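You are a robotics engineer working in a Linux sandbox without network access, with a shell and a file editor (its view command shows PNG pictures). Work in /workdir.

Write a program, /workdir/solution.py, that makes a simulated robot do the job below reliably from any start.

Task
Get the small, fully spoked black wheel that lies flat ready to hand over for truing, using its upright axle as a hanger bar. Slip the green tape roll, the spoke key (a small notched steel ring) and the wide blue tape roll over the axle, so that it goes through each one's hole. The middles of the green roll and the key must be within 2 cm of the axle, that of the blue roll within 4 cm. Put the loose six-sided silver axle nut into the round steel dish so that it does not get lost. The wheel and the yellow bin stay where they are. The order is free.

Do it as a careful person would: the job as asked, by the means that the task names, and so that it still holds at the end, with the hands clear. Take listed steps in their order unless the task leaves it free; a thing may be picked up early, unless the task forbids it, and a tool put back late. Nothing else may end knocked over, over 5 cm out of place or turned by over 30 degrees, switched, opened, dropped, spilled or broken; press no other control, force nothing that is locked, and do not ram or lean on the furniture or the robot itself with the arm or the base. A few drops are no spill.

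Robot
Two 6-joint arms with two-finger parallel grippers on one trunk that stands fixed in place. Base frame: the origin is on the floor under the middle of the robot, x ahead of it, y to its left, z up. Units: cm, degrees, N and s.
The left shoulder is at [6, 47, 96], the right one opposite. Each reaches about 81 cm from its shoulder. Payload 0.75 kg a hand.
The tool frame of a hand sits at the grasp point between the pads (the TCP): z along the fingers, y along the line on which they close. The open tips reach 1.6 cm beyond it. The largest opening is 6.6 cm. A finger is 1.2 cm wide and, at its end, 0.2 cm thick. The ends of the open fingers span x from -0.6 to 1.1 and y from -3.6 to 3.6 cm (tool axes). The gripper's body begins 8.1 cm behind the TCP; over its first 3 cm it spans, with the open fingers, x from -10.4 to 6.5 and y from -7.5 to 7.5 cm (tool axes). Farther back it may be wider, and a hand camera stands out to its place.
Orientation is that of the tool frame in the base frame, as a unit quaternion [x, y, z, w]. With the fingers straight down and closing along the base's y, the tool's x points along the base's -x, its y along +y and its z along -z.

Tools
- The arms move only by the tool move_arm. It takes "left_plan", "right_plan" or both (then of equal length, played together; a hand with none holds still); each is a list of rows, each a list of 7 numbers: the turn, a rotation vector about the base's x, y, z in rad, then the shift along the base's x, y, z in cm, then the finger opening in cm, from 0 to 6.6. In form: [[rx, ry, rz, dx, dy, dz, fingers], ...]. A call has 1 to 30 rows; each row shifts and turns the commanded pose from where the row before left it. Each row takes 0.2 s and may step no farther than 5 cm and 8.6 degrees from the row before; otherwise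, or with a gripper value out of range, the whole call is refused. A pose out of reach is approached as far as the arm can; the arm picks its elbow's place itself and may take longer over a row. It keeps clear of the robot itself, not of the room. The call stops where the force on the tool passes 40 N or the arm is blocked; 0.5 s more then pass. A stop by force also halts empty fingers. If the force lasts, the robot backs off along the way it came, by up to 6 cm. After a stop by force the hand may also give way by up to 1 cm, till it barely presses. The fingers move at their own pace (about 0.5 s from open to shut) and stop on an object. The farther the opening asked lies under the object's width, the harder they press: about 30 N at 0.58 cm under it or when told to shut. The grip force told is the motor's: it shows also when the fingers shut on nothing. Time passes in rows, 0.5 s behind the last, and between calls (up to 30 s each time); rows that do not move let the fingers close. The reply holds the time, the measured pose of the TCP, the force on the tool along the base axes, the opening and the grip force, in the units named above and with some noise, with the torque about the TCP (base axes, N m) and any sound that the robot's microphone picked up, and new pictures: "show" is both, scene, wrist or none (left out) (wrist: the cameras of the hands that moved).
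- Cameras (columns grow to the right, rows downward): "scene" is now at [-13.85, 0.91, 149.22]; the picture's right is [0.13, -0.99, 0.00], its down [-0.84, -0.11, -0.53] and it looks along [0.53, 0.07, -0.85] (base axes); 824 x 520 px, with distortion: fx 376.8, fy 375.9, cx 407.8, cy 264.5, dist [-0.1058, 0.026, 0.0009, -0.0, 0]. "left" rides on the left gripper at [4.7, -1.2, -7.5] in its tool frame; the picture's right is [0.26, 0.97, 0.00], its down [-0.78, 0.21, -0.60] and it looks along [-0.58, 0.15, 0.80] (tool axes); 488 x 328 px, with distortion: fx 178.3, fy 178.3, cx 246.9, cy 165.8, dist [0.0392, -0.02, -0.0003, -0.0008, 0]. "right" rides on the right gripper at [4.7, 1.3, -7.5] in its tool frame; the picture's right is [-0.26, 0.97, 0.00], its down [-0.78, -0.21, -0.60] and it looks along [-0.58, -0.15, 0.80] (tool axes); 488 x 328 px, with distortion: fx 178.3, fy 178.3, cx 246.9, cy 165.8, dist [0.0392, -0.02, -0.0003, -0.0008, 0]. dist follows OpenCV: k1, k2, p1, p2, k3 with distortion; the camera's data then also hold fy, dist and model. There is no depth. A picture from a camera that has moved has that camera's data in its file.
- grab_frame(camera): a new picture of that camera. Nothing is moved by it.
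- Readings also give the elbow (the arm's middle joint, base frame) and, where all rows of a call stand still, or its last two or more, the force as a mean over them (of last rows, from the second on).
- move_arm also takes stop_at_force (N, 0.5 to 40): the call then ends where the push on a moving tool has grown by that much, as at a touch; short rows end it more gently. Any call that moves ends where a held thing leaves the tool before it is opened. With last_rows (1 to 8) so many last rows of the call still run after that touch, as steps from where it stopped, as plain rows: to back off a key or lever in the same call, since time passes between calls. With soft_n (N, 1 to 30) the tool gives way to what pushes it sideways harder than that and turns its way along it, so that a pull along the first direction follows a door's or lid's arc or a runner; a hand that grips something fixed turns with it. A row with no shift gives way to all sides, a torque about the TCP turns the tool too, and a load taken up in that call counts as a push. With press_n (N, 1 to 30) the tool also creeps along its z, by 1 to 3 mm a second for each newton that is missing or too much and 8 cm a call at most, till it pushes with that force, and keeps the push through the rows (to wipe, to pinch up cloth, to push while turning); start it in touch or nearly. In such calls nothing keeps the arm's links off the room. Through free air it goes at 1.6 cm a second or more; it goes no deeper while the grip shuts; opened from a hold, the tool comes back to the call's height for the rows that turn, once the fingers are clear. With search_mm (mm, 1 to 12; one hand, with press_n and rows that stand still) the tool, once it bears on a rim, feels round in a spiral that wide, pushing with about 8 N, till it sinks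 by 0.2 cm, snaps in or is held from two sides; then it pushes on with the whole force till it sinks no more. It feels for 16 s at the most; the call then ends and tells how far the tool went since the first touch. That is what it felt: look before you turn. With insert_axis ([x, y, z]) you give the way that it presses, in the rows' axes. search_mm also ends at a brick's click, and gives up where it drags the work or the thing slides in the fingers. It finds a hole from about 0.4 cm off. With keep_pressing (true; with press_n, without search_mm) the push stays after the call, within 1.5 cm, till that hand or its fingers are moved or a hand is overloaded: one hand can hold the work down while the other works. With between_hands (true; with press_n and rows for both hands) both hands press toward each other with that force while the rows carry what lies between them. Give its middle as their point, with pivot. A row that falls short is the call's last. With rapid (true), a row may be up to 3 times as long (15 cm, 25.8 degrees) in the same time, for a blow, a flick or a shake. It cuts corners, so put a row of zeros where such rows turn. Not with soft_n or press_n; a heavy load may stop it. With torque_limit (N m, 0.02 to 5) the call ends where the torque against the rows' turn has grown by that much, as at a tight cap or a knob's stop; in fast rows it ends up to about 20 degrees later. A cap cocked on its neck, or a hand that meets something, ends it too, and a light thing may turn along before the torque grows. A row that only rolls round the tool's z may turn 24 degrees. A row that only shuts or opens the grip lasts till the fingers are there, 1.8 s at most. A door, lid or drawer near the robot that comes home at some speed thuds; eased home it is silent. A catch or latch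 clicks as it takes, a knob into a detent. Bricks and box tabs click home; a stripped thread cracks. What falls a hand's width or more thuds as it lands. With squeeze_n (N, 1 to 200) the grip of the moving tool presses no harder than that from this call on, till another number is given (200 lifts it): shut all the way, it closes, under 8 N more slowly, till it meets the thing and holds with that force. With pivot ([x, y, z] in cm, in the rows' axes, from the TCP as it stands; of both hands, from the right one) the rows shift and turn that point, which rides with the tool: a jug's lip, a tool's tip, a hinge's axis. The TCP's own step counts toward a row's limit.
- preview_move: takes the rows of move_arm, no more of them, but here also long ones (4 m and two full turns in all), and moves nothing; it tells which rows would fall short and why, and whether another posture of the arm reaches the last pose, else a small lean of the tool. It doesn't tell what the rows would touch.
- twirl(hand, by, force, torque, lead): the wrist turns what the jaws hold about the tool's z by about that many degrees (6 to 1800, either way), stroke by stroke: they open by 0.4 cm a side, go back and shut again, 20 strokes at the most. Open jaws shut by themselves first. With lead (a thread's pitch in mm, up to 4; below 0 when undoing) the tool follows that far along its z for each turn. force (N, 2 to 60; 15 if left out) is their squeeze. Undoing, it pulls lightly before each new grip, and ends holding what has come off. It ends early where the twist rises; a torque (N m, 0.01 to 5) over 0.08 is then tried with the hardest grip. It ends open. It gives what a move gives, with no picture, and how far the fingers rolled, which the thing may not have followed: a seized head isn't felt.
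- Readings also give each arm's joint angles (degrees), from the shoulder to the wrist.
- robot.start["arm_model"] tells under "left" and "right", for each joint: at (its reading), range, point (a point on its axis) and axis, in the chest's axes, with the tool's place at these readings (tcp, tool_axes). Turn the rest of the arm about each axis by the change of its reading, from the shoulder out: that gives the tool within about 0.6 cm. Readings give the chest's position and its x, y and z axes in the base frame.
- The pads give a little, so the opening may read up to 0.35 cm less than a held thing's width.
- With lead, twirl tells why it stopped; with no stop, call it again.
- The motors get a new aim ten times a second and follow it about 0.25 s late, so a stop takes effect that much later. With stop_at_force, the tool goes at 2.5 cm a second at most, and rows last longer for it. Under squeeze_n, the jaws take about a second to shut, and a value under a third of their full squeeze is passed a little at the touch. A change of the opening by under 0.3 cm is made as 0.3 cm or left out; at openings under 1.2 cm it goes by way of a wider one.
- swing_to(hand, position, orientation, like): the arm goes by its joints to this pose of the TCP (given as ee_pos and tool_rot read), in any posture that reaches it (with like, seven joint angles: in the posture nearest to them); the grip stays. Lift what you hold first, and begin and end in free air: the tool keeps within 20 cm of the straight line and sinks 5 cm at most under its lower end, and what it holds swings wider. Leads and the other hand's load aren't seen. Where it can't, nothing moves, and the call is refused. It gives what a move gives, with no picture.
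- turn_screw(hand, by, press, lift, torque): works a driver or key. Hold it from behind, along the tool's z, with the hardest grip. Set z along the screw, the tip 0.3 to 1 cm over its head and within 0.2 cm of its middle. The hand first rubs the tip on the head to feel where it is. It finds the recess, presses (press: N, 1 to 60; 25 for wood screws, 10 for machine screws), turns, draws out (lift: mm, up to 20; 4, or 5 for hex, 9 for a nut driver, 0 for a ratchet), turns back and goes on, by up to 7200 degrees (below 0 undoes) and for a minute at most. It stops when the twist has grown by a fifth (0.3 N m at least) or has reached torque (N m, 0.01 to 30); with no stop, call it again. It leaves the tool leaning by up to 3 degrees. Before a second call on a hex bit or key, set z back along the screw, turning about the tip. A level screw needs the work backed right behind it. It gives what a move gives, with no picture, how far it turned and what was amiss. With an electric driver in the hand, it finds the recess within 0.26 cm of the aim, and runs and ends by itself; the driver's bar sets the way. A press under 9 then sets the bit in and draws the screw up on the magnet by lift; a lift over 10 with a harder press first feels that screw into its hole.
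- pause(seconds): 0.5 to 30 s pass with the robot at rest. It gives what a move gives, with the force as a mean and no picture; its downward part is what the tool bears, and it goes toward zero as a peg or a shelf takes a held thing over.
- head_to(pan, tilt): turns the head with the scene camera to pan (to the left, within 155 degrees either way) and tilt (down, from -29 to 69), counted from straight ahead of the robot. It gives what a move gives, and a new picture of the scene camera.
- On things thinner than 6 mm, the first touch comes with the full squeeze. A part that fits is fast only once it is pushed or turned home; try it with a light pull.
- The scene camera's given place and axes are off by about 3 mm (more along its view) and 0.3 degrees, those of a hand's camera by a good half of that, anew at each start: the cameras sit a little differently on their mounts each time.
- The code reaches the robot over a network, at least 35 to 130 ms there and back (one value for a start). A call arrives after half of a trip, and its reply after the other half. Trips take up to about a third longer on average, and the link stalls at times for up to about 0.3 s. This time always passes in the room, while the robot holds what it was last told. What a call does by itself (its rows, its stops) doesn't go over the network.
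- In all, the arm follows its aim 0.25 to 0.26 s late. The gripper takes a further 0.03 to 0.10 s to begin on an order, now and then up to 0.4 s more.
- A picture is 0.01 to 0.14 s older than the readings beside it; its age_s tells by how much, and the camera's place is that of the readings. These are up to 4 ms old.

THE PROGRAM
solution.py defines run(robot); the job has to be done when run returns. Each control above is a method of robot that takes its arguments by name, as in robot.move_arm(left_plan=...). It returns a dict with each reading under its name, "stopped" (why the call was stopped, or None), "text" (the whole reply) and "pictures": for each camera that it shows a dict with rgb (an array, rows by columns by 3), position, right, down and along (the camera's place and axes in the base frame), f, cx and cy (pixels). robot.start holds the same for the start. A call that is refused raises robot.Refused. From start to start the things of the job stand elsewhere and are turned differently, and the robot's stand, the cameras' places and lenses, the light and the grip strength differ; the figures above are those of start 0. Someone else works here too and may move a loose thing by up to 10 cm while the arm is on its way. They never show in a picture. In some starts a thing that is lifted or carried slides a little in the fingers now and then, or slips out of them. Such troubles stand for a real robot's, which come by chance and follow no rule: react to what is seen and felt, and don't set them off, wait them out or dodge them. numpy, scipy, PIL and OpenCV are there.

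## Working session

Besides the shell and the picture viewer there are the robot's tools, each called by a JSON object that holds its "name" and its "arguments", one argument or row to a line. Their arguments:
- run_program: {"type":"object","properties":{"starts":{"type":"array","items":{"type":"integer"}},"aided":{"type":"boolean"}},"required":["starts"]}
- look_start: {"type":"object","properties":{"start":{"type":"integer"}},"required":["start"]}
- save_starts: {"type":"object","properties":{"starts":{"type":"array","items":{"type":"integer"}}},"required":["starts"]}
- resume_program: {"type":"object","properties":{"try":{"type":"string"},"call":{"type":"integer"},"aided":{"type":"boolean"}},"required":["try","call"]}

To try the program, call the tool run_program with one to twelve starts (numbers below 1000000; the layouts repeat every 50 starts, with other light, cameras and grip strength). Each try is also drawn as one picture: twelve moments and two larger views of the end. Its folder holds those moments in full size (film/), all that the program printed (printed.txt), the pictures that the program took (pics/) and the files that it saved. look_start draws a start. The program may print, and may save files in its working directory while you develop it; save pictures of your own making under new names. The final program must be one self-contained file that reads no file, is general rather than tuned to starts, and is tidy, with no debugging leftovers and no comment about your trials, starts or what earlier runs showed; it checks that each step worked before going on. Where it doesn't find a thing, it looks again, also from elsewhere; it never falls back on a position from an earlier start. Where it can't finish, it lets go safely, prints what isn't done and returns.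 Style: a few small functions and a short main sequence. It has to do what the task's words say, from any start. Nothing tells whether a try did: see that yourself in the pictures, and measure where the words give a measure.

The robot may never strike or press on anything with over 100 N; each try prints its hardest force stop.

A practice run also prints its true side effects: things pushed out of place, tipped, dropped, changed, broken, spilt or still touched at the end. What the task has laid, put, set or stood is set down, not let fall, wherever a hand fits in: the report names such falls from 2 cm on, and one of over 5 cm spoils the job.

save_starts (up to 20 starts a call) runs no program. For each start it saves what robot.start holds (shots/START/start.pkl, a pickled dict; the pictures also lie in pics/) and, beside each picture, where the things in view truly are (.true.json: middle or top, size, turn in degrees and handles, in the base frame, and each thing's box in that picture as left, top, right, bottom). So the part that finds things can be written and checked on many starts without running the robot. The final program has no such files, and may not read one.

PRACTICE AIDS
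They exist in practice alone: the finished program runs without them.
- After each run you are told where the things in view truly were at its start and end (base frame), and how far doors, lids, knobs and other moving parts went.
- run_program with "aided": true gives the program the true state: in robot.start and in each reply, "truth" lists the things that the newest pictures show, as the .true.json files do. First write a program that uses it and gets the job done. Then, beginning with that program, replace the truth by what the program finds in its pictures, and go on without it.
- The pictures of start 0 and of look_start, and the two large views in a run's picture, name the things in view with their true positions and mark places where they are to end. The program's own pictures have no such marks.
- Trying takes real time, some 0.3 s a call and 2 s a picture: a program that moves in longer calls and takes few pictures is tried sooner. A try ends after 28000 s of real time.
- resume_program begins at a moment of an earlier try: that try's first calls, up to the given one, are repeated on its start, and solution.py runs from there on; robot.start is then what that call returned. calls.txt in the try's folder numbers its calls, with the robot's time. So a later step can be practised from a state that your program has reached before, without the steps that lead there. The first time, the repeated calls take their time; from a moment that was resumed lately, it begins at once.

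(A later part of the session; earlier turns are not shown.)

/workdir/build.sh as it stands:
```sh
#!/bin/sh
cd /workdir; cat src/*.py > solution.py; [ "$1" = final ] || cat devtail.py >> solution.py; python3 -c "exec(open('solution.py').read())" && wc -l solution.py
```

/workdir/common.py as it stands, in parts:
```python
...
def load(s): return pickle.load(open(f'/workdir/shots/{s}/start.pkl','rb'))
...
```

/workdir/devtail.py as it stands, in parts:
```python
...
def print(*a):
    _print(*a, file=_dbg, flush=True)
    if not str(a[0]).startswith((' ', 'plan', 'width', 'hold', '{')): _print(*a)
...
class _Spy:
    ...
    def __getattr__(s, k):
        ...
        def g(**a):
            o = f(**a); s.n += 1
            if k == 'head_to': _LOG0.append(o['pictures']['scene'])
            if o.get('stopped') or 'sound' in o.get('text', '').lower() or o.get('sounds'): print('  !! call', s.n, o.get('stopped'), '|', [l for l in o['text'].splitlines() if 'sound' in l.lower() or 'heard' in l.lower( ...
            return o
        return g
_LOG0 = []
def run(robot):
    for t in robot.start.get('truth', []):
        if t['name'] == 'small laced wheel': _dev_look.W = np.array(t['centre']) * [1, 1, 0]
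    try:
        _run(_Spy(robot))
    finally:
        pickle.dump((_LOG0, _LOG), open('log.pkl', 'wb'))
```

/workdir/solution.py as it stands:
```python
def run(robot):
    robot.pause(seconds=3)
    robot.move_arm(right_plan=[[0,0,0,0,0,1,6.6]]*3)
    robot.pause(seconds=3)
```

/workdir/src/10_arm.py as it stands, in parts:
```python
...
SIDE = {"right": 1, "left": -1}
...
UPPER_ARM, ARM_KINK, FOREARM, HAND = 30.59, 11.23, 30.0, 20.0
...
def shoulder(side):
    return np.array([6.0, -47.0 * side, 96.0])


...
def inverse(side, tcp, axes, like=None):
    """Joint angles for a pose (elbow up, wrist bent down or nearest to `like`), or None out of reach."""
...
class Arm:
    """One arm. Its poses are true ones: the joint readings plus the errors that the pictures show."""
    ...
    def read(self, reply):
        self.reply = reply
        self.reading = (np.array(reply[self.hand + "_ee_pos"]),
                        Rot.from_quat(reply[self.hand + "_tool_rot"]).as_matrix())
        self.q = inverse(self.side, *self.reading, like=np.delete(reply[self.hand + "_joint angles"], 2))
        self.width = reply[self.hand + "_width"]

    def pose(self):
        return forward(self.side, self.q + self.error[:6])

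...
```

```bash
cd /workdir && ls runs | tail -40; cat runs/014_start11/dbg.txt | cut -c1-330; cat runs/014_start11/printed.txt | tail -30
```

```text
011_start9
012_start10
012_start13
012_start16
012_start17
012_start18
012_start21
012_start22
012_start24
012_start27
012_start28
012_start30
012_start36
013_start24
013_start36
014_start11
014_start12
014_start14
014_start15
014_start19
014_start20
014_start23
014_start25
014_start26
014_start29
014_start74
014_start86
015_start86
016_start19
017_start19
017_start30
017_start7
017_start86
018_start16
018_start19
018_start7
018_start86
019_start19
020_start19
021_start86
  look 0 r t=16 tcp-W [ -2.16 -37.92  97.12] w 6.6 F 6 ledge (82, 77, 1.2, 0.03) rim None {'blue': [2.5, -39.7, 80.5], 'key': [7.4, -18.6, 78.9], 'green': [-9.0, -17.4, 79.9]}
       true W [45.  0.] {'green': ([-8.9, -17.4, 78.9], 0, 165.0), 'key': ([7.5, -18.6, 78.4], 0, -66.0), 'blue': ([2.6, -39.8, 79.2], 0, -84.0)}
  look 1 r t=22 tcp-W [ -3.35 -10.74 105.27] w 6.6 F 13 ledge (14, 14, 0.85, 0.04) rim 70 {'key': [7.4, -18.5, 78.9], 'green': [-8.9, -17.2, 79.9]}
       true W [45.  0.] {'green': ([-8.9, -17.4, 78.9], 0, 165.0), 'key': ([7.5, -18.6, 78.4], 0, -66.0), 'blue': ([2.6, -39.8, 79.2], 0, -84.0)}
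  look 2 r t=28 tcp-W [ -5.87 -29.08  90.11] w 6.6 F 7 ledge (58, 52, 0.07, 0.02) rim None {'green': [-8.9, -17.2, 79.9]}
       true W [45.  0.] {'green': ([-8.9, -17.4, 78.9], 0, 165.0), 'key': ([7.5, -18.6, 78.4], 0, -66.0), 'blue': ([2.6, -39.8, 79.2], 0, -84.0)}
plan blue tape roll (np.int64(60), 37, 4.65) 3.66 [0.  0.  2.8]
  look 3 r t=33 tcp-W [ -1.8  -37.57  85.89] w 6.6 F 6 ledge (58, 53, 0.16, 0.03) rim None {'blue': [2.5, -39.7, 80.5], 'green': [-8.9, -17.3, 79.9]}
       true W [45.  0.] {'green': ([-8.9, -17.4, 78.9], 0, 165.0), 'key': ([7.5, -18.6, 78.4], 0, -66.0), 'blue': ([2.6, -39.8, 79.2], 0, -84.0)}
  look 4 r t=36 tcp-W [ -1.77 -37.69  84.25] w 4.0 F 6 ledge (42, 40, 0.05, 0.04) rim None {'blue': [2.6, -39.7, 80.5], 'green': [-8.8, -17.2, 79.9]}
       true W [45.  0.] {'green': ([-8.9, -17.4, 78.9], 0, 165.0), 'key': ([7.5, -18.6, 78.4], 0, -66.0), 'blue': ([2.6, -39.8, 79.2], 0, -84.0)}
  look 5 r t=38 tcp-W [ -1.63 -37.69  82.79] w 4.0 F 7 ledge (38, 36, 0.04, 0.03) rim None {'blue': [2.6, -39.7, 80.5], 'green': [-8.8, -17.2, 79.9]}
       true W [45.  0.] {'green': ([-8.9, -17.4, 78.9], 0, 165.0), 'key': ([7.5, -18.6, 78.4], 0, -66.0), 'blue': ([2.6, -39.8, 79.2], 0, -84.0)}
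  look 6 r t=41 tcp-W [ -1.57 -37.72  82.78] w 4.0 F 10 ledge (38, 36, 0.05, 0.03) rim None {'blue': [2.6, -39.7, 80.5], 'green': [-8.8, -17.2, 79.9]}
       true W [45.  0.] {'green': ([-8.9, -17.4, 78.9], 0, 165.0), 'key': ([7.5, -18.6, 78.4], 0, -66.0), 'blue': ([2.6, -39.8, 79.2], 0, -84.0)}
width 1.85 [-0.05  0.03 -0.01]
  look 7 r t=56 tcp-W [ -4.67   0.74 104.72] w 1.85 F 18 ledge (0, 0, 0) rim 40 {'green': [-9.0, -17.4, 79.9]}
       held est [ -0.04  -0.14 103.88]
       true W [45.  0.] {'green': ([-8.9, -17.4, 78.9], 0, 165.0), 'key': ([7.5, -18.6, 78.4], 0, -66.0), 'blue': ([-0.5, -0.2, 103.9], 0, -71.0)}
hold 0.85 (array([-0.2 , -0.14, -0.14]), array([ 0., -0.,  1.]))
  look 8 r t=59 tcp-W [ -4.39   0.89 103.13] w 1.85 F 6 ledge (0, 0, 0) rim 40 {'green': [-9.0, -17.5, 79.9]}
       held est [  0.04  -0.21 102.29]
       true W [45.  0.] {'green': ([-8.9, -17.4, 78.9], 0, 165.0), 'key': ([7.5, -18.6, 78.4], 0, -66.0), 'blue': ([-0.2, -0.1, 102.3], 0, -72.0)}
hold 0.87 (array([ 0.  , -0.03, -0.05]), array([0., 0., 1.]))
hold at rest [ 0.05 -0.06 -0.06]
  look 9 r t=68 tcp-W [-4.37  1.06 98.28] w 1.85 F 6 ledge (0, 0, 0) rim 22 {'green': [-8.9, -17.4, 79.9]}
       held est [ 0.04 -0.05 97.49]
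       true W [45.  0.] {'green': ([-8.9, -17.4, 78.9], 0, 165.0), 'key': ([7.5, -18.6, 78.4], 0, -66.0), 'blue': ([-0.2, 0.1, 97.5], 1, -71.0)}
hold 0.88 (array([0.04, 0.  , 0.01]), array([-0.  , -0.01,  1.  ]))
  look 10 r t=76 tcp-W [ -1.32   0.03 106.08] w 6.6 F 23 ledge (0, 0, 0) rim 107 {'green': [-9.0, -17.4, 79.9]}
       true W [45.  0.] {'green': ([-8.9, -17.4, 78.9], 0, 165.0), 'key': ([7.5, -18.6, 78.4], 0, -66.0), 'blue': ([-0.2, 0.1, 96.9], 1, -71.0)}
hold: hangs blue tape roll [0.   0.   5.35] 0.95
plan green tape roll (np.int64(70), 45, 0) 1.08 [-1.71 -4.7   0.25]
  look 11 r t=83 tcp-W [-11.35 -23.02  86.04] w 6.6 F 6 ledge (19, 19, 0.23, 0.04) rim None {'key': [7.5, -18.7, 78.9], 'green': [-8.8, -17.3, 79.9]}
       true W [45.  0.] {'green': ([-8.9, -17.4, 78.9], 0, 165.0), 'key': ([7.5, -18.6, 78.4], 0, -66.0), 'blue': ([-0.2, 0.1, 96.9], 1, -71.0)}
  look 12 r t=86 tcp-W [-11.03 -22.54  81.51] w 6.6 F 10 ledge (9, 9, 0.11, 0.08) rim None {'green': [-8.9, -17.3, 79.9]}
       true W [45.  0.] {'green': ([-8.9, -17.4, 78.9], 0, 165.0), 'key': ([7.5, -18.6, 78.4], 0, -66.0), 'blue': ([-0.2, 0.1, 96.9], 1, -71.0)}
  look 13 r t=90 tcp-W [-10.74 -21.66  79.73] w 6.6 F 11 ledge (7, 5, 0.14, 0.11) rim None {'green': [-8.9, -17.3, 79.9]}
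       true W [45.  0.] {'green': ([-8.9, -17.4, 78.9], 0, 165.0), 'key': ([7.5, -18.6, 78.4], 0, -66.0), 'blue': ([-0.2, 0.1, 96.9], 1, -71.0)}
  look 14 r t=101 tcp-W [ -9.54 -17.88  79.85] w 6.6 F 11 ledge (0, 0, 0) rim None {'green': [-9.1, -16.4, 79.9]}
       true W [45.  0.] {'green': ([-9.1, -16.4, 78.9], 0, 174.0), 'key': ([7.5, -18.6, 78.4], 0, -66.0), 'blue': ([-0.2, 0.1, 96.9], 1, -71.0)}
width 5.9 [-1.01 -0.04 -0.22]
  look 15 r t=122 tcp-W [ -1.87  -0.64 104.16] w 5.9 F 15 ledge (0, 0, 0) rim 78 {'key': [7.5, -18.9, 78.9]}
       held est [ -0.67   0.17 103.77]
       true W [45.  0.] {'green': ([-1.7, 0.5, 103.8], 1, -178.0), 'key': ([7.5, -18.6, 78.4], 0, -66.0), 'blue': ([-0.2, 0.1, 96.9], 1, -71.0)}
hold 0.91 (array([ 0.06, -0.99,  0.04]), array([-0.  , -0.02,  1.  ]))
  look 16 r t=124 tcp-W [ -0.97  -0.92 102.13] w 5.9 F 6 ledge (0, 0, 0) rim 50 {}
       held est [ -0.73   0.18 101.76]
       true W [45.  0.] {'green': ([-0.8, 0.2, 101.7], 2, -178.0), 'key': ([7.5, -18.6, 78.4], 0, -66.0), 'blue': ([-0.2, 0.1, 96.9], 1, -71.0)}
hold 0.93 (array([-0.  ,  0.01,  0.03]), array([ 0.03, -0.03,  1.  ]))
hold at rest [-0.93  0.79  1.72]
  look 17 r t=136 tcp-W [ -1.23  -0.28 100.98] w 5.9 F 17 ledge (0, 0, 0) rim 55 {'key': [7.4, -18.6, 78.9]}
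       held est [ -0.99   0.86 100.64]
       true W [45.  0.] {'green': ([-1.1, 0.9, 100.7], 2, -177.0), 'key': ([7.5, -18.6, 78.4], 0, -66.0), 'blue': ([-0.2, 0.1, 96.9], 1, -71.0)}
hold 0.92 (array([ 0.06, -0.  , -0.  ]), array([-0.02,  0.  ,  1.  ]))
again: the green tape roll did not go over the axle
  look 18 r t=141 tcp-W [ -0.76  -1.08 102.98] w 5.9 F 9 ledge (0, 0, 0) rim 59 {}
       held est [ -0.5    0.   102.61]
       true W [45.  0.] {'green': ([-0.6, 0.1, 102.6], 4, -178.0), 'key': ([7.5, -18.6, 78.4], 0, -66.0), 'blue': ([-0.2, 0.1, 96.9], 1, -71.0)}
hold 0.85 (array([-0.  , -0.02,  0.02]), array([0.01, 0.06, 1.  ]))
  look 19 r t=144 tcp-W [ -1.2   -0.81 102.84] w 5.9 F 20 ledge (0, 0, 0) rim 61 {}
       held est [ -0.96   0.29 102.49]
       true W [45.  0.] {'green': ([-1.0, 0.4, 102.5], 2, -178.0), 'key': ([7.5, -18.6, 78.4], 0, -66.0), 'blue': ([-0.2, 0.1, 96.9], 1, -71.0)}
hold 0.88 (array([-0.,  0.,  0.]), array([0.02, 0.03, 1.  ]))
hold at rest [-0.5   0.34 -0.06]
  look 20 r t=154 tcp-W [-0.79 -0.78 99.21] w 5.9 F 6 ledge (0, 0, 0) rim 36 {}
       held est [-0.55  0.33 98.85]
       true W [45.  0.] {'green': ([-0.6, 0.4, 98.8], 2, -177.0), 'key': ([7.5, -18.6, 78.4], 0, -66.0), 'blue': ([-0.2, 0.1, 96.9], 1, -71.0)}
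hold 0.9 (array([ 0.02,  0.01, -0.  ]), array([-0.  ,  0.03,  1.  ]))
  look 21 r t=163 tcp-W [ -1.11   0.12 105.93] w 6.6 F 17 ledge (0, 0, 0) rim 98 {}
       true W [45.  0.] {'green': ([-0.6, 0.1, 97.8], 22, -169.0), 'key': ([7.5, -18.6, 78.4], 0, -66.0), 'blue': ([-0.7, 0.0, 96.9], 2, -71.0)}
hold: hangs green tape roll [-0.6   0.01  6.  ] 0.77
plan spoke key (np.int64(65), 45, 0) 0.56 [-2.96 -6.34  0.3 ]
  look 22 r t=169 tcp-W [  3.8  -26.05  85.69] w 6.6 F 6 ledge (19, 17, 0.07, 0.05) rim None {'key': [7.6, -18.7, 78.9]}
       true W [45.  0.] {'green': ([-0.6, 0.1, 97.8], 22, -169.0), 'key': ([7.5, -18.6, 78.4], 0, -66.0), 'blue': ([-0.7, 0.0, 96.9], 2, -71.0)}
  look 23 r t=172 tcp-W [  3.97 -25.76  80.97] w 6.01 F 9 ledge (7, 7, 0.06, 0.04) rim None {'key': [7.6, -18.7, 78.9]}
       true W [45.  0.] {'green': ([-0.6, 0.1, 97.8], 22, -169.0), 'key': ([7.5, -18.6, 78.4], 0, -66.0), 'blue': ([-0.7, 0.0, 96.9], 2, -71.0)}
  look 24 r t=177 tcp-W [  5.58 -23.56  79.38] w 6.01 F 17 ledge (5, 4, 0.09, 0.09) rim None {'key': [7.6, -18.8, 78.9]}
       true W [45.  0.] {'green': ([-0.6, 0.1, 97.8], 22, -169.0), 'key': ([7.5, -18.6, 78.4], 0, -66.0), 'blue': ([-0.7, 0.0, 96.9], 2, -71.0)}
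  look 25 r t=181 tcp-W [  7.19 -20.2   79.38] w 5.98 F 20 ledge (0, 0, 0) rim None {'key': [7.6, -18.7, 78.9]}
       true W [45.  0.] {'green': ([-0.6, 0.1, 97.8], 22, -169.0), 'key': ([7.5, -18.6, 78.4], 0, -66.0), 'blue': ([-0.7, 0.0, 96.9], 2, -71.0)}
  !! call 114 stopped in row 1 (right hand): the force on the tool passed its limit at 53 N (the readings are from after the stop); the commanded pose is now the measured one | []
again: right arm stopped: stopped in row 1 (right hand): the force on the tool passed its limit at 53 N (the readings are from after the stop); the commanded pose is now the measured one
plan spoke key (np.int64(75), 45, 0) 0.58 [-1.55 -5.8   0.3 ]
  look 26 r t=195 tcp-W [  5.68 -25.24  85.56] w 6.6 F 14 ledge (18, 13, 0.13, 0.09) rim None {'key': [3.6, -25.3, 78.9]}
       true W [45.  0.] {'green': ([-0.6, 0.1, 97.8], 22, -169.0), 'key': ([3.6, -25.2, 78.4], 180, -39.0), 'blue': ([-0.7, 0.0, 96.9], 2, -71.0)}
again: the spoke key is not where it was
plan spoke key (np.int64(70), 37, 0) 3.02 [0.  0.  0.3]
  look 27 r t=199 tcp-W [  3.43 -25.6   86.08] w 6.6 F 10 ledge (21, 19, 0.05, 0.04) rim None {'key': [3.6, -25.3, 78.9]}
       true W [45.  0.] {'green': ([-0.6, 0.1, 97.8], 22, -169.0), 'key': ([3.6, -25.2, 78.4], 180, -39.0), 'blue': ([-0.7, 0.0, 96.9], 2, -71.0)}
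  look 28 r t=202 tcp-W [  3.58 -26.12  81.08] w 6.01 F 5 ledge (6, 5, 0.09, 0.07) rim None {'key': [3.6, -25.3, 78.9]}
       true W [45.  0.] {'green': ([-0.6, 0.1, 97.8], 22, -169.0), 'key': ([3.6, -25.2, 78.4], 180, -39.0), 'blue': ([-0.7, 0.0, 96.9], 2, -71.0)}
  look 29 r t=205 tcp-W [  3.26 -25.8   79.63] w 6.01 F 11 ledge (3, 0, 0) rim None {'key': [3.6, -25.3, 78.9]}
       true W [45.  0.] {'green': ([-0.6, 0.1, 97.8], 22, -169.0), 'key': ([3.6, -25.2, 78.4], 180, -39.0), 'blue': ([-0.7, 0.0, 96.9], 2, -71.0)}
  look 30 r t=207 tcp-W [  3.16 -26.01  79.49] w 5.98 F 13 ledge (3, 0, 0) rim None {'key': [3.6, -25.4, 78.9]}
       true W [45.  0.] {'green': ([-0.6, 0.1, 97.8], 22, -169.0), 'key': ([3.6, -25.2, 78.4], 180, -39.0), 'blue': ([-0.7, 0.0, 96.9], 2, -71.0)}
width 4.07 [-0.11  0.4   0.03]
  look 31 r t=221 tcp-W [  0.1    0.3  104.71] w 4.07 F 26 ledge (0, 0, 0) rim 73 {}
       held est [  0.41   0.47 103.74]
       true W [45.  0.] {'green': ([-0.6, 0.1, 97.8], 22, -169.0), 'key': ([0.1, 0.9, 103.7], 178, -34.0), 'blue': ([-0.7, 0.0, 96.9], 2, -71.0)}
hold 0.73 (array([ 0.24, -0.24,  0.19]), array([0., 0., 1.]))
  look 32 r t=224 tcp-W [  0.3   -0.08 103.46] w 4.07 F 24 ledge (0, 0, 0) rim 55 {}
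       held est [  0.45   0.44 102.49]
       true W [45.  0.] {'green': ([-0.6, 0.1, 97.8], 22, -169.0), 'key': ([0.4, 0.5, 102.4], 178, -34.0), 'blue': ([-0.7, 0.0, 96.9], 2, -71.0)}
hold 0.96 (array([-0.03,  0.02, -0.02]), array([0., 0., 1.]))
hold at rest [0.71 0.52 0.54]
  look 33 r t=233 tcp-W [  0.57   0.08 101.03] w 4.07 F 11 ledge (0, 0, 0) rim 43 {}
       held est [  0.73   0.56 100.06]
       true W [45.  0.] {'green': ([-0.6, 0.2, 97.9], 14, -177.0), 'key': ([0.6, 0.6, 100.1], 170, -34.0), 'blue': ([-0.7, 0.0, 96.9], 2, -71.0)}
hold 1.13 (array([-0.  ,  0.01, -0.  ]), array([0., 0., 1.]))
again: the spoke key did not go over the axle
  look 34 r t=237 tcp-W [  0.05  -0.7  104.25] w 4.07 F 22 ledge (0, 0, 0) rim 76 {}
       held est [  0.21  -0.27 103.26]
       true W [45.  0.] {'green': ([-0.6, 0.2, 97.8], 22, -179.0), 'key': ([0.1, -0.1, 103.3], 168, -34.0), 'blue': ([-0.7, 0.0, 96.9], 2, -71.0)}
hold 1.08 (array([ 0.06, -0.03,  0.05]), array([0., 0., 1.]))
  look 35 r t=240 tcp-W [  0.07  -0.29 103.3 ] w 4.07 F 23 ledge (0, 0, 0) rim 56 {}
       held est [  0.24   0.27 102.32]
       true W [45.  0.] {'green': ([-0.6, 0.2, 97.8], 22, -179.0), 'key': ([0.1, 0.3, 102.4], 169, -33.0), 'blue': ([-0.7, 0.0, 96.9], 2, -71.0)}
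hold 1.11 (array([-0.03,  0.  , -0.02]), array([0., 0., 1.]))
hold at rest [0.28 0.09 0.21]
  look 36 r t=248 tcp-W [  0.15  -0.4  100.65] w 4.07 F 9 ledge (0, 0, 0) rim 39 {}
       held est [ 0.3   0.1  99.67]
       true W [45.  0.] {'green': ([-0.4, 0.3, 98.2], 4, 178.0), 'key': ([0.2, 0.1, 99.7], 173, -33.0), 'blue': ([-0.7, 0.0, 96.9], 2, -71.0)}
hold 1.2 (array([-0.02,  0.01, -0.01]), array([0., 0., 1.]))
  look 37 r t=257 tcp-W [ -0.77   0.24 106.28] w 6.58 F 17 ledge (0, 0, 0) rim 98 {}
       true W [45.  0.] {'green': ([-0.3, 0.4, 97.8], 21, 180.0), 'key': ([-0.1, 0.6, 99.3], 159, -28.0), 'blue': ([-0.7, 0.0, 96.9], 2, -71.0)}
hold: hangs spoke key [-0.09  0.56  6.9 ] 1.03
  look 38 r t=260 tcp-W [ -1.     0.28 106.68] w 6.58 F 23 ledge (0, 0, 0) rim 104 {}
       true W [45.  0.] {'green': ([-0.3, 0.4, 97.8], 21, 180.0), 'key': ([-0.1, 0.6, 99.3], 159, -28.0), 'blue': ([-0.7, 0.0, 96.9], 2, -71.0)}
hold: hangs blue tape roll [-0.6  -0.1   5.35] 0.93
  look 39 r t=263 tcp-W [ -1.2    0.28 106.75] w 6.58 F 23 ledge (0, 0, 0) rim 102 {}
       true W [45.  0.] {'green': ([-0.3, 0.4, 97.8], 21, 180.0), 'key': ([-0.1, 0.6, 99.3], 159, -28.0), 'blue': ([-0.7, 0.0, 96.9], 2, -71.0)}
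hold: hangs green tape roll [-0.17  0.38  6.  ] 0.73
  look 40 r t=266 tcp-W [ -1.29   0.34 106.67] w 6.58 F 23 ledge (0, 0, 0) rim 105 {}
       true W [45.  0.] {'green': ([-0.3, 0.4, 97.8], 21, 180.0), 'key': ([-0.1, 0.6, 99.3], 159, -28.0), 'blue': ([-0.7, 0.0, 96.9], 2, -71.0)}
hold: hangs spoke key [-0.06  0.5   6.9 ] 1.06
  look 41 l t=275 tcp-W [-2.95 37.38 96.47] w 6.6 F 7 ledge (93, 92, 1.79, 0.02) rim None {'nut': [0.1, 42.5, 78.9]}
       true W [45.  0.] {'nut': ([0.3, 42.4, 78.4], 0, 25.0), 'dish': ([1.9, 65.1, 80.1], 0, -96.0)}
  look 42 l t=280 tcp-W [ -3.4   11.39 104.7 ] w 6.6 F 14 ledge (36, 36, 0.31, 0.02) rim 69 {}
       true W [45.  0.] {'nut': ([0.3, 42.4, 78.4], 0, 25.0), 'dish': ([1.9, 65.1, 80.1], 0, -96.0)}
  look 43 l t=286 tcp-W [-5.84 27.02 89.95] w 6.6 F 5 ledge (58, 57, 0.09, 0.02) rim None {}
       true W [45.  0.] {'nut': ([0.3, 42.4, 78.4], 0, 25.0), 'dish': ([1.9, 65.1, 80.1], 0, -96.0)}
  look 44 l t=291 tcp-W [ 6.67 46.61 93.01] w 6.6 F 15 ledge (103, 101, 0.15, 0.02) rim None {'nut': [0.2, 42.0, 78.9], 'dish': [1.6, 64.5, 82.2]}
       true W [45.  0.] {'nut': ([0.3, 42.4, 78.4], 0, 25.0), 'dish': ([1.9, 65.1, 80.1], 0, -96.0)}
plan axle nut (np.int64(-60), 37, 0) 2.78 [0.  0.  0.3]
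  look 45 l t=296 tcp-W [-0.04 42.76 86.11] w 6.6 F 6 ledge (84, 82, 0.06, 0.03) rim None {'nut': [0.2, 42.0, 78.9]}
       true W [45.  0.] {'nut': ([0.3, 42.4, 78.4], 0, 25.0), 'dish': ([1.9, 65.1, 80.1], 0, -96.0)}
  look 46 l t=299 tcp-W [-0.26 42.57 81.23] w 3.41 F 6 ledge (51, 50, 0.03, 0.02) rim None {'nut': [0.2, 42.1, 78.9]}
       true W [45.  0.] {'nut': ([0.3, 42.4, 78.4], 0, 25.0), 'dish': ([1.9, 65.1, 80.1], 0, -96.0)}
  look 47 l t=302 tcp-W [-0.19 42.8  79.75] w 3.41 F 6 ledge (38, 38, 0.03, 0.02) rim None {'nut': [0.2, 42.1, 78.9]}
       true W [45.  0.] {'nut': ([0.3, 42.4, 78.4], 0, 25.0), 'dish': ([1.9, 65.1, 80.1], 0, -96.0)}
  look 48 l t=304 tcp-W [-0.12 42.78 79.73] w 3.41 F 10 ledge (37, 37, 0.04, 0.02) rim None {'nut': [0.2, 42.1, 78.9]}
       true W [45.  0.] {'nut': ([0.3, 42.4, 78.4], 0, 25.0), 'dish': ([1.9, 65.1, 80.1], 0, -96.0)}
width 1.39 [0.21 0.03 0.12]
plan dish (np.int64(-60), 25, 2) 1.67
  look 49 l t=313 tcp-W [ 2.1  63.21 90.55] w 1.39 F 15 ledge (74, 67, 0.19, 0.03) rim None {'dish': [1.6, 64.6, 82.2]}
       true W [45.  0.] {'nut': ([2.6, 63.2, 89.4], 11, 24.0), 'dish': ([1.9, 65.1, 80.1], 0, -96.0)}
  look 50 l t=327 tcp-W [ 2.36 63.43 86.42] w 6.6 F 8 ledge (58, 54, 0.04, 0.03) rim None {'nut': [2.4, 63.1, 78.9], 'dish': [1.7, 64.6, 82.2]}
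       true W [45.  0.] {'nut': ([2.7, 63.5, 79.8], 0, 24.0), 'dish': ([1.9, 65.1, 80.1], 0, -96.0)}
done: the blue tape roll is on the axle
done: the green tape roll is on the axle
done: the spoke key is on the axle
done: the right hand is clear
done: the nut is in the dish
done: the dish is in its place
done: the left hand is clear
again: the green tape roll did not go over the axle
again: right arm stopped: stopped in row 1 (right hand): the force on the tool passed its limit at 53 N (the readings are from after the stop); the commanded pose is now the measured one
again: the spoke key is not where it was
again: the spoke key did not go over the axle
done: the blue tape roll is on the axle
done: the green tape roll is on the axle
done: the spoke key is on the axle
done: the right hand is clear
done: the nut is in the dish
done: the dish is in its place
done: the left hand is clear
```

```bash
cd /workdir && for d in runs/01[1-4]_start*; do echo "$d $(grep -h '^width' $d/dbg.txt | sed 's/width [0-9.]* //' | tr -s ' ' | tr '\n' ' ') | $(grep -h 'hold at rest' $d/dbg.txt | sed 's/hold at rest//' | tr -s ' '| tr '\n' ' ')"; done | cut -c1-260; sed -n 100,120p runs/014_start11/calls.txt; ls runs/014_start11
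```

```text
runs/011_start0 [ 0.19 -0.06 0.06] [-0.06 0.14 0.01] [ 0.12 -0. -0.07] [0.29 0.29 0.23]  | 
runs/011_start2 [ 0.08 -0.01 0.05] [0.04 0.04 0.03] [ 0.2 -0.02 -0.05] [ 0.07 0.01 -0.02] [ 0.1 -0.06 0.02]  | 
runs/011_start3 [ 0.13 -0.15 -0. ] [ 0.28 -0.08 0.08] [ 0.09 -0.08 0.07] [ 0.18 -0. 0.01]  | 
runs/011_start5 [ 0.08 0.03 -0.03] [-0.05 -0.03 -0.04] [-0. 0.06 0.06] [-0.03 -0.1 0.1 ]  | 
runs/011_start6 [ 0.02 -0.11 -0.09] [ 0.05 -0.01 0.03] [0.11 0.11 0.13] [-0.01 0.04 0.12] [ 0.14 -0.09 0.1 ]  | 
runs/011_start7 [ 0.06 0.05 -0.1 ] [ 0.11 -0.11 -0.01] [-0.15 0.03 -0.1 ] [0.05 0.05 0.04] [-0.07 0.04 0.05]  | 
runs/011_start8 [0.11 0.07 0.01] [-0.04 0.04 -0.11] [0.16 0.07 0.08] [ 0.2 -0.01 0.03]  | 
runs/011_start9 [-0.11 0.01 -0.06] [-0.03 -0.1 -0.01] [-0.01 0.1 0.12] [0.08 0.05 0.09]  | 
runs/012_start10 [0.07 0.05 0.02] [-0.04 0.02 -0.02] [0.33 0.14 0.58] [0.01 0.09 0.06]  |  [-0.03 -0.13 -0.2 ]  [-0.06 -0.06 -0.15]  [-0.01 0.08 0.22] 
runs/012_start13 [ 0.04 0.05 -0.05] [ 0.03 -0.02 -0.03] [-0. 0.05 0.04] [-0.13 0.11 0.08] [ 0.03 -0.02 0.04]  |  [-0.04 0.14 0.01]  [ 0.03 0.07 -0.22]  [ 0.06 0.18 -0.04] 
runs/012_start16 [ 0.02 0.09 -0.04] [-0.12 0.14 0.01] [-0.04 -0.06 -0.04] [ 0.09 -0.03 0.09]  |  [-0.03 -0.03 -0.26]  [-0.07 -0. 0.09]  [0.1 0.27 0.46] 
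runs/012_start17 [ 0.03 -0.03 -0.01] [-0.07 -0.03 -0.04] [-0.02 0.07 0.12] [ 0.11 -0. 0.01]  |  [ 0.08 -0.1 -0.01]  [-0.18 0.31 0.46]  [-0.04 0.2 0.39] 
runs/012_start18 [ 0.02 0.11 -0.12] [-0.21 0.07 -0.05] [0.1 0.04 0.15] [ 0.13 -0.11 0.12]  |  [-0. 0.04 -0.2 ]  [-0.03 -0.15 -0.15]  [-0.12 -0.03 0.17] 
runs/012_start21 [-0.01 0.05 0.01] [0.01 0.05 0.02] [0.07 0.06 0.05] [ 0.08 0.06 -0.02]  |  [-0.18 0.06 -0.07]  [-0.1 -0.08 -0.24]  [-0.02 0.01 0.08] 
runs/012_start22 [0.16 0.06 0.09] [-0.08 0.06 0.01] [0.13 0.14 0.19] [-0.16 0.08 0.08]  |  [ 0.01 -0.09 -0.02]  [ 0.18 -0.08 -0.23]  [ 0.04 -0.11 -0. ] 
runs/012_start24 [ 0.07 0.03 -0.06] [-0.06 -0.12 -0.01] [ 0.13 -0.13 0.16]  |  [ 0. -0.02 -0.08]  [-0.1 -0.02 -0.23]  [ 0. 0.05 -0.08] 
runs/012_start27 [-0.08 0.04 -0.09] [-0.18 -0.07 -0.12] [-0.04 0.13 0.06] [ 0.04 -0.08 0.05]  |  [ 0.1 -0.03 -0.16]  [-0.08 -0. -0.14]  [0.01 0.07 0.55] 
runs/012_start28 [ 0.02 -0.01 -0.01] [ 0.08 0.04 -0.04] [ 0.03 -0.07 -0.03] [-0.04 -0.16 0.09]  |  [-0.16 0.02 -0.08]  [0.27 0.05 0.41]  [-0.01 -0.03 0.29] 
runs/012_start30 [ 0.08 -0.03 0.02] [0.11 0.14 0.15] [0.26 0.16 0.6 ] [ 0.08 -0.04 0.09]  |  [-0.06 -0.05 -0.18]  [-0.05 -0.04 -0.26]  [ 0.11 -0.02 -0. ] 
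runs/012_start36 [ 0.19 -0.07 0.06] [0.09 0.01 0.01] [ 0.07 -0.03 0.07]  |  [-0.01 0.1 -0.04]  [-0.02 -0.09 -0.21]  [-0.04 0.08 0.07] 
runs/013_start24 [ 0.12 0.02 -0.04] [0.04 0.01 0.06] [0.01 0.03 0.03]  | 
runs/013_start36 [-0.1 -0.16 0.1 ] [0.08 0.09 0.03] [-0.1 -0.18 0.19]  | 
runs/014_start11 [-0.05 0.03 -0.01] [-1.01 -0.04 -0.22] [-0.11 0.4 0.03] [0.21 0.03 0.12]  |  [ 0.05 -0.06 -0.06]  [-0.93 0.79 1.72]  [-0.5 0.34 -0.06]  [0.71 0.52 0.54]  [0.28 0.09 0.21] 
runs/014_start12 [ 0.09 -0.06 0.05] [0.11 0.15 0.09] [0.02 0.05 0.07] [-0.08 -0.13 0.05]  |  [ 0.11 0. -0.17]  [-0.08 0.05 -0.23]  [-0.02 0.02 0.07] 
runs/014_start14 [ 0.13 0.1 -0.05] [0.02 0. 0.09] [ 0.01 -0.01 0.01]  |  [-0.02 -0.06 -0.09]  [ 0.16 0. -0.29]  [ 0.14 -0.13 0.07] 
runs/014_start15 [ 0.18 0.02 -0.01] [ 0.1 -0.07 -0.04] [ 0.13 -0.12 0.13] [ 0.03 -0.02 -0.02]  |  [0.03 0.15 0.05]  [-0.09 -0.11 -0.23]  [-0.02 0.05 0.19] 
runs/014_start19 [ 0.01 0.02 -0.04] [-0.1 0.02 0.02] [-0.11 -0.06 -0.01] [ 0.04 -0.03 0.03] [-0. 0.08 -0.03] [ 0.11 -0.01 0.07]  |  [-0.08 0.03 -0.08]  [-0.18 0.06 -0.27] 
runs/014_start20 [0.01 0.02 0.12] [ 0.03 -0. -0.13] [ 0.13 -0.01 -0.02] [-0.11 -0.05 0.01]  |  [-0.03 0.04 0.03]  [-0.14 0.01 -0.06]  [0.05 0.09 0.14] 
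runs/014_start23 [0.22 0.01 0.03] [-0.03 -0. 0.05] [-0.41 0.25 0.04] [-0.05 0.02 -0.02]  |  [-0.08 0.07 -0.11]  [-0.59 0.28 0.21]  [-0.19 0.23 0.42] 
runs/014_start25 [ 0.06 -0.09 0.02] [-0.03 -0.08 -0.15] [ 0.05 0.02 -0.06] [0.09 0.14 0.03]  |  [-0.14 -0.14 -0.07]  [-0.09 0.02 -0.21]  [0.01 0.12 0.2 ] 
runs/014_start26 [ 0.09 -0. 0.06] [0.12 0.08 0.04] [ 0.1 -0.03 0.06] [0.07 0.06 0.01]  |  [-0.06 0.02 -0.19]  [ 0.07 0.09 -0.07]  [-0.01 0.28 0.06] 
runs/014_start29 [ 0.1 0.07 -0.11] [-0.06 -0.01 -0.02] [ 0.07 -0. 0.04] [0.08 0.03 0. ]  |  [-0.09 0.04 -0.1 ]  [-0.16 -0.03 -0.37]  [-0.14 0.02 0.27] 
runs/014_start74 [ 0.08 -0.01 -0.08] [ 0.06 0.06 -0.05] [ 0.19 -0.01 0.14] [ 0.12 -0.05 0.11] [ 0.05 -0.02 -0.08] [ 0.12 -0.09 0.11] [-0.04 -0.06 0.12]  |  [-0.1 0.1 -0.03]  [-0.06 -0.04 -0.22]  [ 0.07 0.26 -0.07] 
runs/014_start86 [ 0.07 0. -0.01] [-0.01 0.08 0.04] [-0.17 0.06 -0.03] [-0.16 -0.08 -0.01] [-0.03 0.06 -0.07] [ 0.09 -0.08 -0.01] [-0.05 0.15 -0.08]  |  [ 0.13 0.03 -0.43]  [0.16 0.07 0.27] 
100 168.2 s move_arm
101 169.0 s move_arm
102 171.6 s move_arm
103 172.4 s move_arm
104 174.4 s move_arm
105 176.4 s move_arm
106 177.2 s move_arm
107 180.3 s move_arm
108 181.1 s move_arm
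109 182.8 s move_arm
110 184.2 s move_arm
111 185.6 s move_arm
112 187.1 s move_arm
113 188.3 s move_arm
114 189.1 s move_arm
115 192.2 s move_arm
116 193.4 s move_arm
117 194.6 s move_arm
118 195.4 s move_arm
119 197.4 s move_arm
120 198.4 s move_arm
calls.txt
dbg.txt
film
film.png
log.pkl
pics
printed.txt
solution.py
```

```bash
cd /workdir && python3 - <<'E'
import pickle,glob
L=pickle.load(open(sorted(glob.glob('runs/00[2-7]_start*/log.pkl'))[-1],'rb'))
for t,e in L[:8]:
    print(t, [k for k in e] if isinstance(e,dict) else type(e))
E
grep -rh -i "commanded" runs/*/printed.txt | sort | uniq -c | sort -rn | head; cat runs/001*/printed.txt | head -60
```

```text
scene ['pic', 'truth']
go ['hand', 'q0', 'want', 'q', 'cmd', 'way', 'gone', 'pace', 'err', 'F']
pic ['tag', 'hand', 'q', 'reading', 'width', 'way', 'pic', 'truth']
go ['hand', 'q0', 'want', 'q', 'cmd', 'way', 'gone', 'pace', 'err', 'F']
pic ['tag', 'hand', 'q', 'reading', 'width', 'way', 'pic', 'truth']
go ['hand', 'q0', 'want', 'q', 'cmd', 'way', 'gone', 'pace', 'err', 'F']
go ['hand', 'q0', 'want', 'q', 'cmd', 'way', 'gone', 'pace', 'err', 'F']
pic ['tag', 'hand', 'q', 'reading', 'width', 'way', 'pic', 'truth']
      4 again: right arm stopped: stopped in row 4 (right hand): the held thing left the tool; the commanded pose is now the measured one
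      2 again: right arm stopped: stopped in row 10 (right hand): the held thing left the tool; the commanded pose is now the measured one
      1 up t 146.3 z 85.99 w 0.0 f 22.8 [] stopped in row 1 (right hand): the held thing left the tool; the commanded pose is now the measured one
      1 again: right arm stopped: stopped in row 8 (right hand): the held thing left the tool; the commanded pose is now the measured one
      1 again: right arm stopped: stopped in row 6 (right hand): the held thing left the tool; the commanded pose is now the measured one
      1 again: right arm stopped: stopped in row 1 (right hand): the force on the tool passed its limit at 53 N (the readings are from after the stop); the commanded pose is now the measured onecat: 'runs/001*/printed.txt': No such file or directory
```

```bash
cd /workdir && python3 - <<'E'
s=open('devtail.py').read()
s=s.replace("""            if k == 'head_to': _LOG0""","""            _TXT.write(f"--- {s.n} {k} {np.round(np.sum(a.get('right_plan') or a.get('left_plan') or [[0]], 0), 3)} n={len(a.get('right_plan') or a.get('left_plan') or [])}\\n{o.get('text', '')}\\n")
            if k == 'head_to': _LOG0""")
s=s.replace("_LOG0 = []","""_LOG0 = []
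_TXT = open('texts.txt', 'w')
_FOL = []
_follow = Arm.follow
def _dev_follow(self, goal, pace, rest=1):
    q0, lag = self.q, self.lag.copy()
    try:
        _follow(self, goal, pace, rest)
    finally:
        want = inverse(self.side, *goal, like=self.q + self.error[:6]); cmd = inverse(self.side, *self.command, like=self.q)
        _FOL.append(dict(hand=self.hand, t=self.reply['time_s'], q0=q0, want=None if want is None else want - self.error[:6], cmd=cmd, q=self.q, way=self.way, lag=lag, pace=pace, miss=self.pose()[0] - goal[0],
                         F=self.reply[self.hand + '_ft_force'], tcp=self.pose()[0], held=self.held and self.held.thing.name, call=getattr(self.robot, 'n', 0)))
Arm.follow = _dev_follow""")
s=s.replace("pickle.dump((_LOG0, _LOG), open('log.pkl', 'wb'))","pickle.dump((_LOG0, _LOG), open('log.pkl', 'wb')); pickle.dump(_FOL, open('fol.pkl', 'wb')); _TXT.close()")
open('devtail.py','w').write(s)
s=open('src/10_arm.py').read()
print(s.count('self.q = inverse'))
E
python3 - <<'E'
from dev import *
s=load(14)
for h in SIDE:
    r=(np.array(s[h+'_ee_pos']),Rot.from_quat(s[h+'_tool_rot']).as_matrix())
    print(h,r[0],s[h+'_joint angles'],np.linalg.norm(r[0]-HAND*r[1][:,2]-shoulder(SIDE[h])), inverse(SIDE[h],*r))
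for n in range(40):
    s=load(n); print(n,[ (round(np.linalg.norm(np.array(s[h+'_ee_pos'])-HAND*Rot.from_quat(s[h+'_tool_rot']).as_matrix()[:,2]-shoulder(SIDE[h])),1), s[h+'_ee_pos']) for h in SIDE], s['chest position'])
E
```

```text
1
right [ 28.87 -20.57 111.96] [49.2, -0.4, 0.0, 79.0, 0.0, 102.0, 49.1] 50.28535117763702 [ 49.15  -0.42  79.05  -0.04 101.94  49.03]
left [ 28.76   4.02 111.73] [62.1, 41.2, 0.0, 14.2, 0.1, 125.5, 62.0] 60.57871256452759 None
0 [(np.float64(56.6), [26.78, -11.15, 114.29]), (np.float64(54.9), [26.77, 11.25, 111.87])] [-0.01, 0.02, 95.99]
1 [(np.float64(53.3), [25.81, -13.27, 111.86]), (np.float64(56.6), [27.58, 9.21, 111.87])] [-0.01, -0.0, 95.99]
2 [(np.float64(54.1), [26.34, -12.19, 111.89]), (np.float64(56.7), [27.62, 9.06, 111.83])] [-0.01, -0.01, 95.99]
3 [(np.float64(46.1), [32.5, -36.06, 112.0]), (np.float64(49.1), [39.67, 46.98, 111.48])] [0.02, -0.01, 96.01]
4 [(np.float64(53.2), [25.76, -13.26, 111.91]), (np.float64(58.0), [28.11, 7.38, 111.77])] [-0.0, -0.0, 96.02]
5 [(np.float64(51.3), [29.65, -19.38, 111.99]), (np.float64(49.1), [39.69, 46.97, 111.5])] [-0.02, 0.0, 96.0]
6 [(np.float64(53.7), [31.39, -16.42, 111.94]), (np.float64(53.8), [26.17, 12.61, 111.86])] [-0.0, 0.01, 96.01]
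7 [(np.float64(58.1), [28.2, -7.18, 111.78]), (np.float64(53.4), [29.61, 19.52, 115.1])] [0.0, -0.0, 96.0]
8 [(np.float64(53.1), [29.94, -18.91, 114.0]), (np.float64(57.9), [28.04, 7.52, 111.81])] [-0.02, -0.0, 96.0]
9 [(np.float64(50.0), [28.61, -20.91, 112.02]), (np.float64(55.9), [27.23, 10.07, 111.85])] [-0.02, 0.01, 95.99]
10 [(np.float64(55.3), [26.92, -10.78, 111.83]), (np.float64(53.9), [26.17, 12.55, 111.96])] [0.01, 0.0, 95.99]
11 [(np.float64(58.0), [28.08, -7.35, 111.82]), (np.float64(52.6), [30.62, 17.83, 111.91])] [0.02, -0.02, 96.0]
12 [(np.float64(53.5), [31.24, -16.78, 111.88]), (np.float64(58.0), [28.12, 7.28, 111.81])] [0.0, -0.0, 96.0]
13 [(np.float64(56.8), [26.66, -11.45, 115.02]), (np.float64(55.8), [27.2, 10.12, 111.83])] [-0.01, -0.01, 96.0]
14 [(np.float64(50.3), [28.87, -20.57, 111.96]), (np.float64(60.6), [28.76, 4.02, 111.73])] [-0.01, -0.01, 96.0]
15 [(np.float64(54.5), [26.57, -11.67, 111.84]), (np.float64(59.3), [28.48, 5.72, 111.75])] [-0.02, 0.01, 95.99]
16 [(np.float64(52.8), [28.81, -20.63, 115.46]), (np.float64(46.6), [30.07, 47.01, 115.84])] [0.01, 0.01, 96.0]
17 [(np.float64(52.9), [30.85, -17.44, 111.95]), (np.float64(55.3), [27.02, 10.7, 111.88])] [0.02, 0.0, 96.01]
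18 [(np.float64(53.6), [31.31, -16.59, 111.89]), (np.float64(57.1), [27.77, 8.5, 111.79])] [-0.01, 0.01, 95.99]
19 [(np.float64(50.0), [28.66, -20.83, 111.93]), (np.float64(59.4), [28.53, 5.61, 111.75])] [-0.0, 0.01, 96.01]
20 [(np.float64(50.3), [28.88, -20.53, 111.99]), (np.float64(59.9), [28.63, 4.97, 111.75])] [0.01, 0.01, 96.0]
21 [(np.float64(54.9), [25.52, -13.69, 114.89]), (np.float64(56.9), [27.68, 8.77, 111.83])] [-0.02, 0.02, 96.0]
22 [(np.float64(56.4), [27.42, -9.4, 111.76]), (np.float64(55.9), [27.29, 9.97, 111.86])] [0.0, -0.01, 96.0]
23 [(np.float64(54.0), [26.26, -12.3, 111.91]), (np.float64(57.3), [27.29, 10.1, 114.15])] [-0.01, -0.0, 95.99]
24 [(np.float64(49.9), [28.54, -20.99, 111.96]), (np.float64(49.2), [39.69, 46.94, 111.64])] [0.01, 0.0, 96.01]
25 [(np.float64(50.5), [29.06, -20.3, 112.0]), (np.float64(57.0), [27.73, 8.7, 111.83])] [-0.0, 0.0, 96.0]
26 [(np.float64(56.0), [27.28, -9.88, 111.84]), (np.float64(51.6), [29.94, 19.03, 111.94])] [-0.0, -0.0, 95.98]
27 [(np.float64(50.3), [28.9, -20.54, 111.95]), (np.float64(59.7), [28.58, 5.21, 111.83])] [0.0, -0.0, 96.01]
28 [(np.float64(51.2), [28.48, -30.7, 118.86]), (np.float64(46.5), [30.05, 46.97, 115.78])] [0.01, -0.01, 96.01]
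29 [(np.float64(56.0), [27.25, -9.89, 111.84]), (np.float64(57.4), [27.91, 8.16, 111.83])] [0.01, 0.01, 96.0]
30 [(np.float64(54.5), [26.58, -11.74, 111.87]), (np.float64(56.3), [27.44, 9.57, 111.86])] [0.01, 0.01, 96.0]
31 [(np.float64(54.9), [25.45, -13.89, 115.12]), (np.float64(56.0), [27.3, 9.97, 111.86])] [0.01, -0.0, 95.99]
32 [(np.float64(50.4), [28.97, -20.44, 111.93]), (np.float64(57.4), [27.92, 8.11, 111.78])] [-0.01, 0.0, 95.99]
33 [(np.float64(52.7), [30.72, -17.69, 111.93]), (np.float64(58.1), [28.12, 7.27, 111.77])] [-0.01, -0.02, 96.0]
34 [(np.float64(49.5), [35.07, -29.65, 111.93]), (np.float64(49.0), [39.69, 47.03, 111.45])] [0.0, -0.01, 96.02]
35 [(np.float64(52.2), [30.39, -18.26, 111.97]), (np.float64(60.2), [28.71, 4.55, 111.8])] [-0.01, -0.0, 96.0]
36 [(np.float64(52.2), [30.41, -18.2, 111.91]), (np.float64(59.9), [28.64, 4.95, 111.82])] [0.0, 0.01, 95.99]
37 [(np.float64(49.5), [34.34, -28.44, 112.0]), (np.float64(57.5), [27.94, 8.1, 111.81])] [0.01, 0.0, 95.99]
38 [(np.float64(49.6), [39.42, -40.8, 111.98]), (np.float64(49.1), [39.69, 46.91, 111.54])] [0.0, -0.01, 95.99]
39 [(np.float64(52.6), [30.66, -17.78, 111.88]), (np.float64(57.4), [27.87, 8.06, 111.77])] [0.0, -0.01, 96.0]
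```

```bash
cd /workdir && python3 - <<'E'
s=open('src/10_arm.py').read()
s=s.replace("""        self.q = inverse(self.side, *self.reading, like=np.delete(reply[self.hand + "_joint angles"], 2))
""","""        rounded = np.delete(reply[self.hand + "_joint angles"], 2)
        exact = inverse(self.side, *self.reading, like=rounded)
        self.q = rounded if exact is None else exact
""")
open('src/10_arm.py','w').write(s)
E
./build.sh
```

```text
1107 solution.py
```

{"name": "run_program", "arguments": {
  "starts": [11,14],
  "aided": true
}}

```text
start 11: the program ran to its end; ended at 377 s after 233 calls; force stops 0; side effects: none; picture: runs/022_start11/film.png
truly, at the start (base frame, cm): front axle nut middle [45.3, 42.4, 78.4], turned 25.0 degrees; steel parts dish middle [46.9, 65.1, 80.1], turned -96.0 degrees; insulating tape middle [36.1, -17.4, 78.9], turned 165.0 degrees; small laced wheel middle [45.0, 0.0, 92.8], turned -90.0 degrees; spoke key middle [52.5, -18.6, 78.4], turned -66.0 degrees; masking tape middle [47.6, -39.8, 79.2], turned -84.0 degrees; parts bin middle [45.0, 0.0, 84.2], turned -90.0 degrees
truly, at the end (base frame, cm): front axle nut middle [47.6, 63.4, 79.8], turned 61.0 degrees; steel parts dish middle [46.9, 65.1, 80.1], turned -96.0 degrees; insulating tape middle [44.9, 0.3, 97.7], turned -158.0 degrees; small laced wheel middle [45.0, 0.0, 92.8], turned -90.0 degrees; spoke key middle [44.9, 0.5, 99.2], turned -57.0 degrees; masking tape middle [44.4, 0.1, 96.9], turned -71.0 degrees; reflector bag middle [63.2, -36.4, 81.1], turned -90.0 degrees; spanner middle [43.0, -65.0, 78.4], turned -8.0 degrees
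again: the green tape roll is not where it was
again: the green tape roll is not where it was
again: the green tape roll is not where it was
again: the axle nut is not where it was
done: the blue tape roll is on the axle
done: the green tape roll is on the axle
done: the spoke key is on the axle
done: the right hand is clear
done: the nut is in the dish
done: the dish is in its place
done: the left hand is clear

start 14: the program ran to its end; ended at 268 s after 161 calls; force stops 0; side effects: none; picture: runs/022_start14/film.png
truly, at the start (base frame, cm): front axle nut middle [49.9, 29.4, 78.4], turned 121.0 degrees; steel parts dish middle [32.4, 48.3, 80.1], turned -175.0 degrees; insulating tape middle [29.2, -36.8, 78.9], turned 58.0 degrees; small laced wheel middle [40.0, -5.0, 92.8], turned -90.0 degrees; spoke key middle [39.0, -28.8, 78.4], turned -10.0 degrees; masking tape middle [38.4, -50.7, 79.2], turned 172.0 degrees; parts bin middle [40.0, -5.0, 84.2], turned -90.0 degrees
truly, at the end (base frame, cm): front axle nut middle [33.2, 46.8, 79.8], turned 120.0 degrees; steel parts dish middle [32.4, 48.3, 80.1], turned -175.0 degrees; insulating tape middle [40.0, -4.7, 97.9], turned -1.0 degrees; small laced wheel middle [40.0, -5.0, 92.8], turned -90.0 degrees; spoke key middle [39.9, -4.4, 99.3], turned -5.0 degrees; masking tape middle [40.0, -5.1, 96.9], turned -154.0 degrees; reflector bag middle [58.3, -41.4, 81.1], turned -90.0 degrees; spanner middle [38.0, -70.0, 78.4], turned -8.0 degrees
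again: right arm stopped: stopped in row 7 (right hand): the held thing left the tool; the commanded pose is now the measured one
done: the blue tape roll is on the axle
done: the green tape roll is on the axle
done: the spoke key is on the axle
done: the right hand is clear
done: the nut is in the dish
done: the dish is in its place
done: the left hand is clear
```

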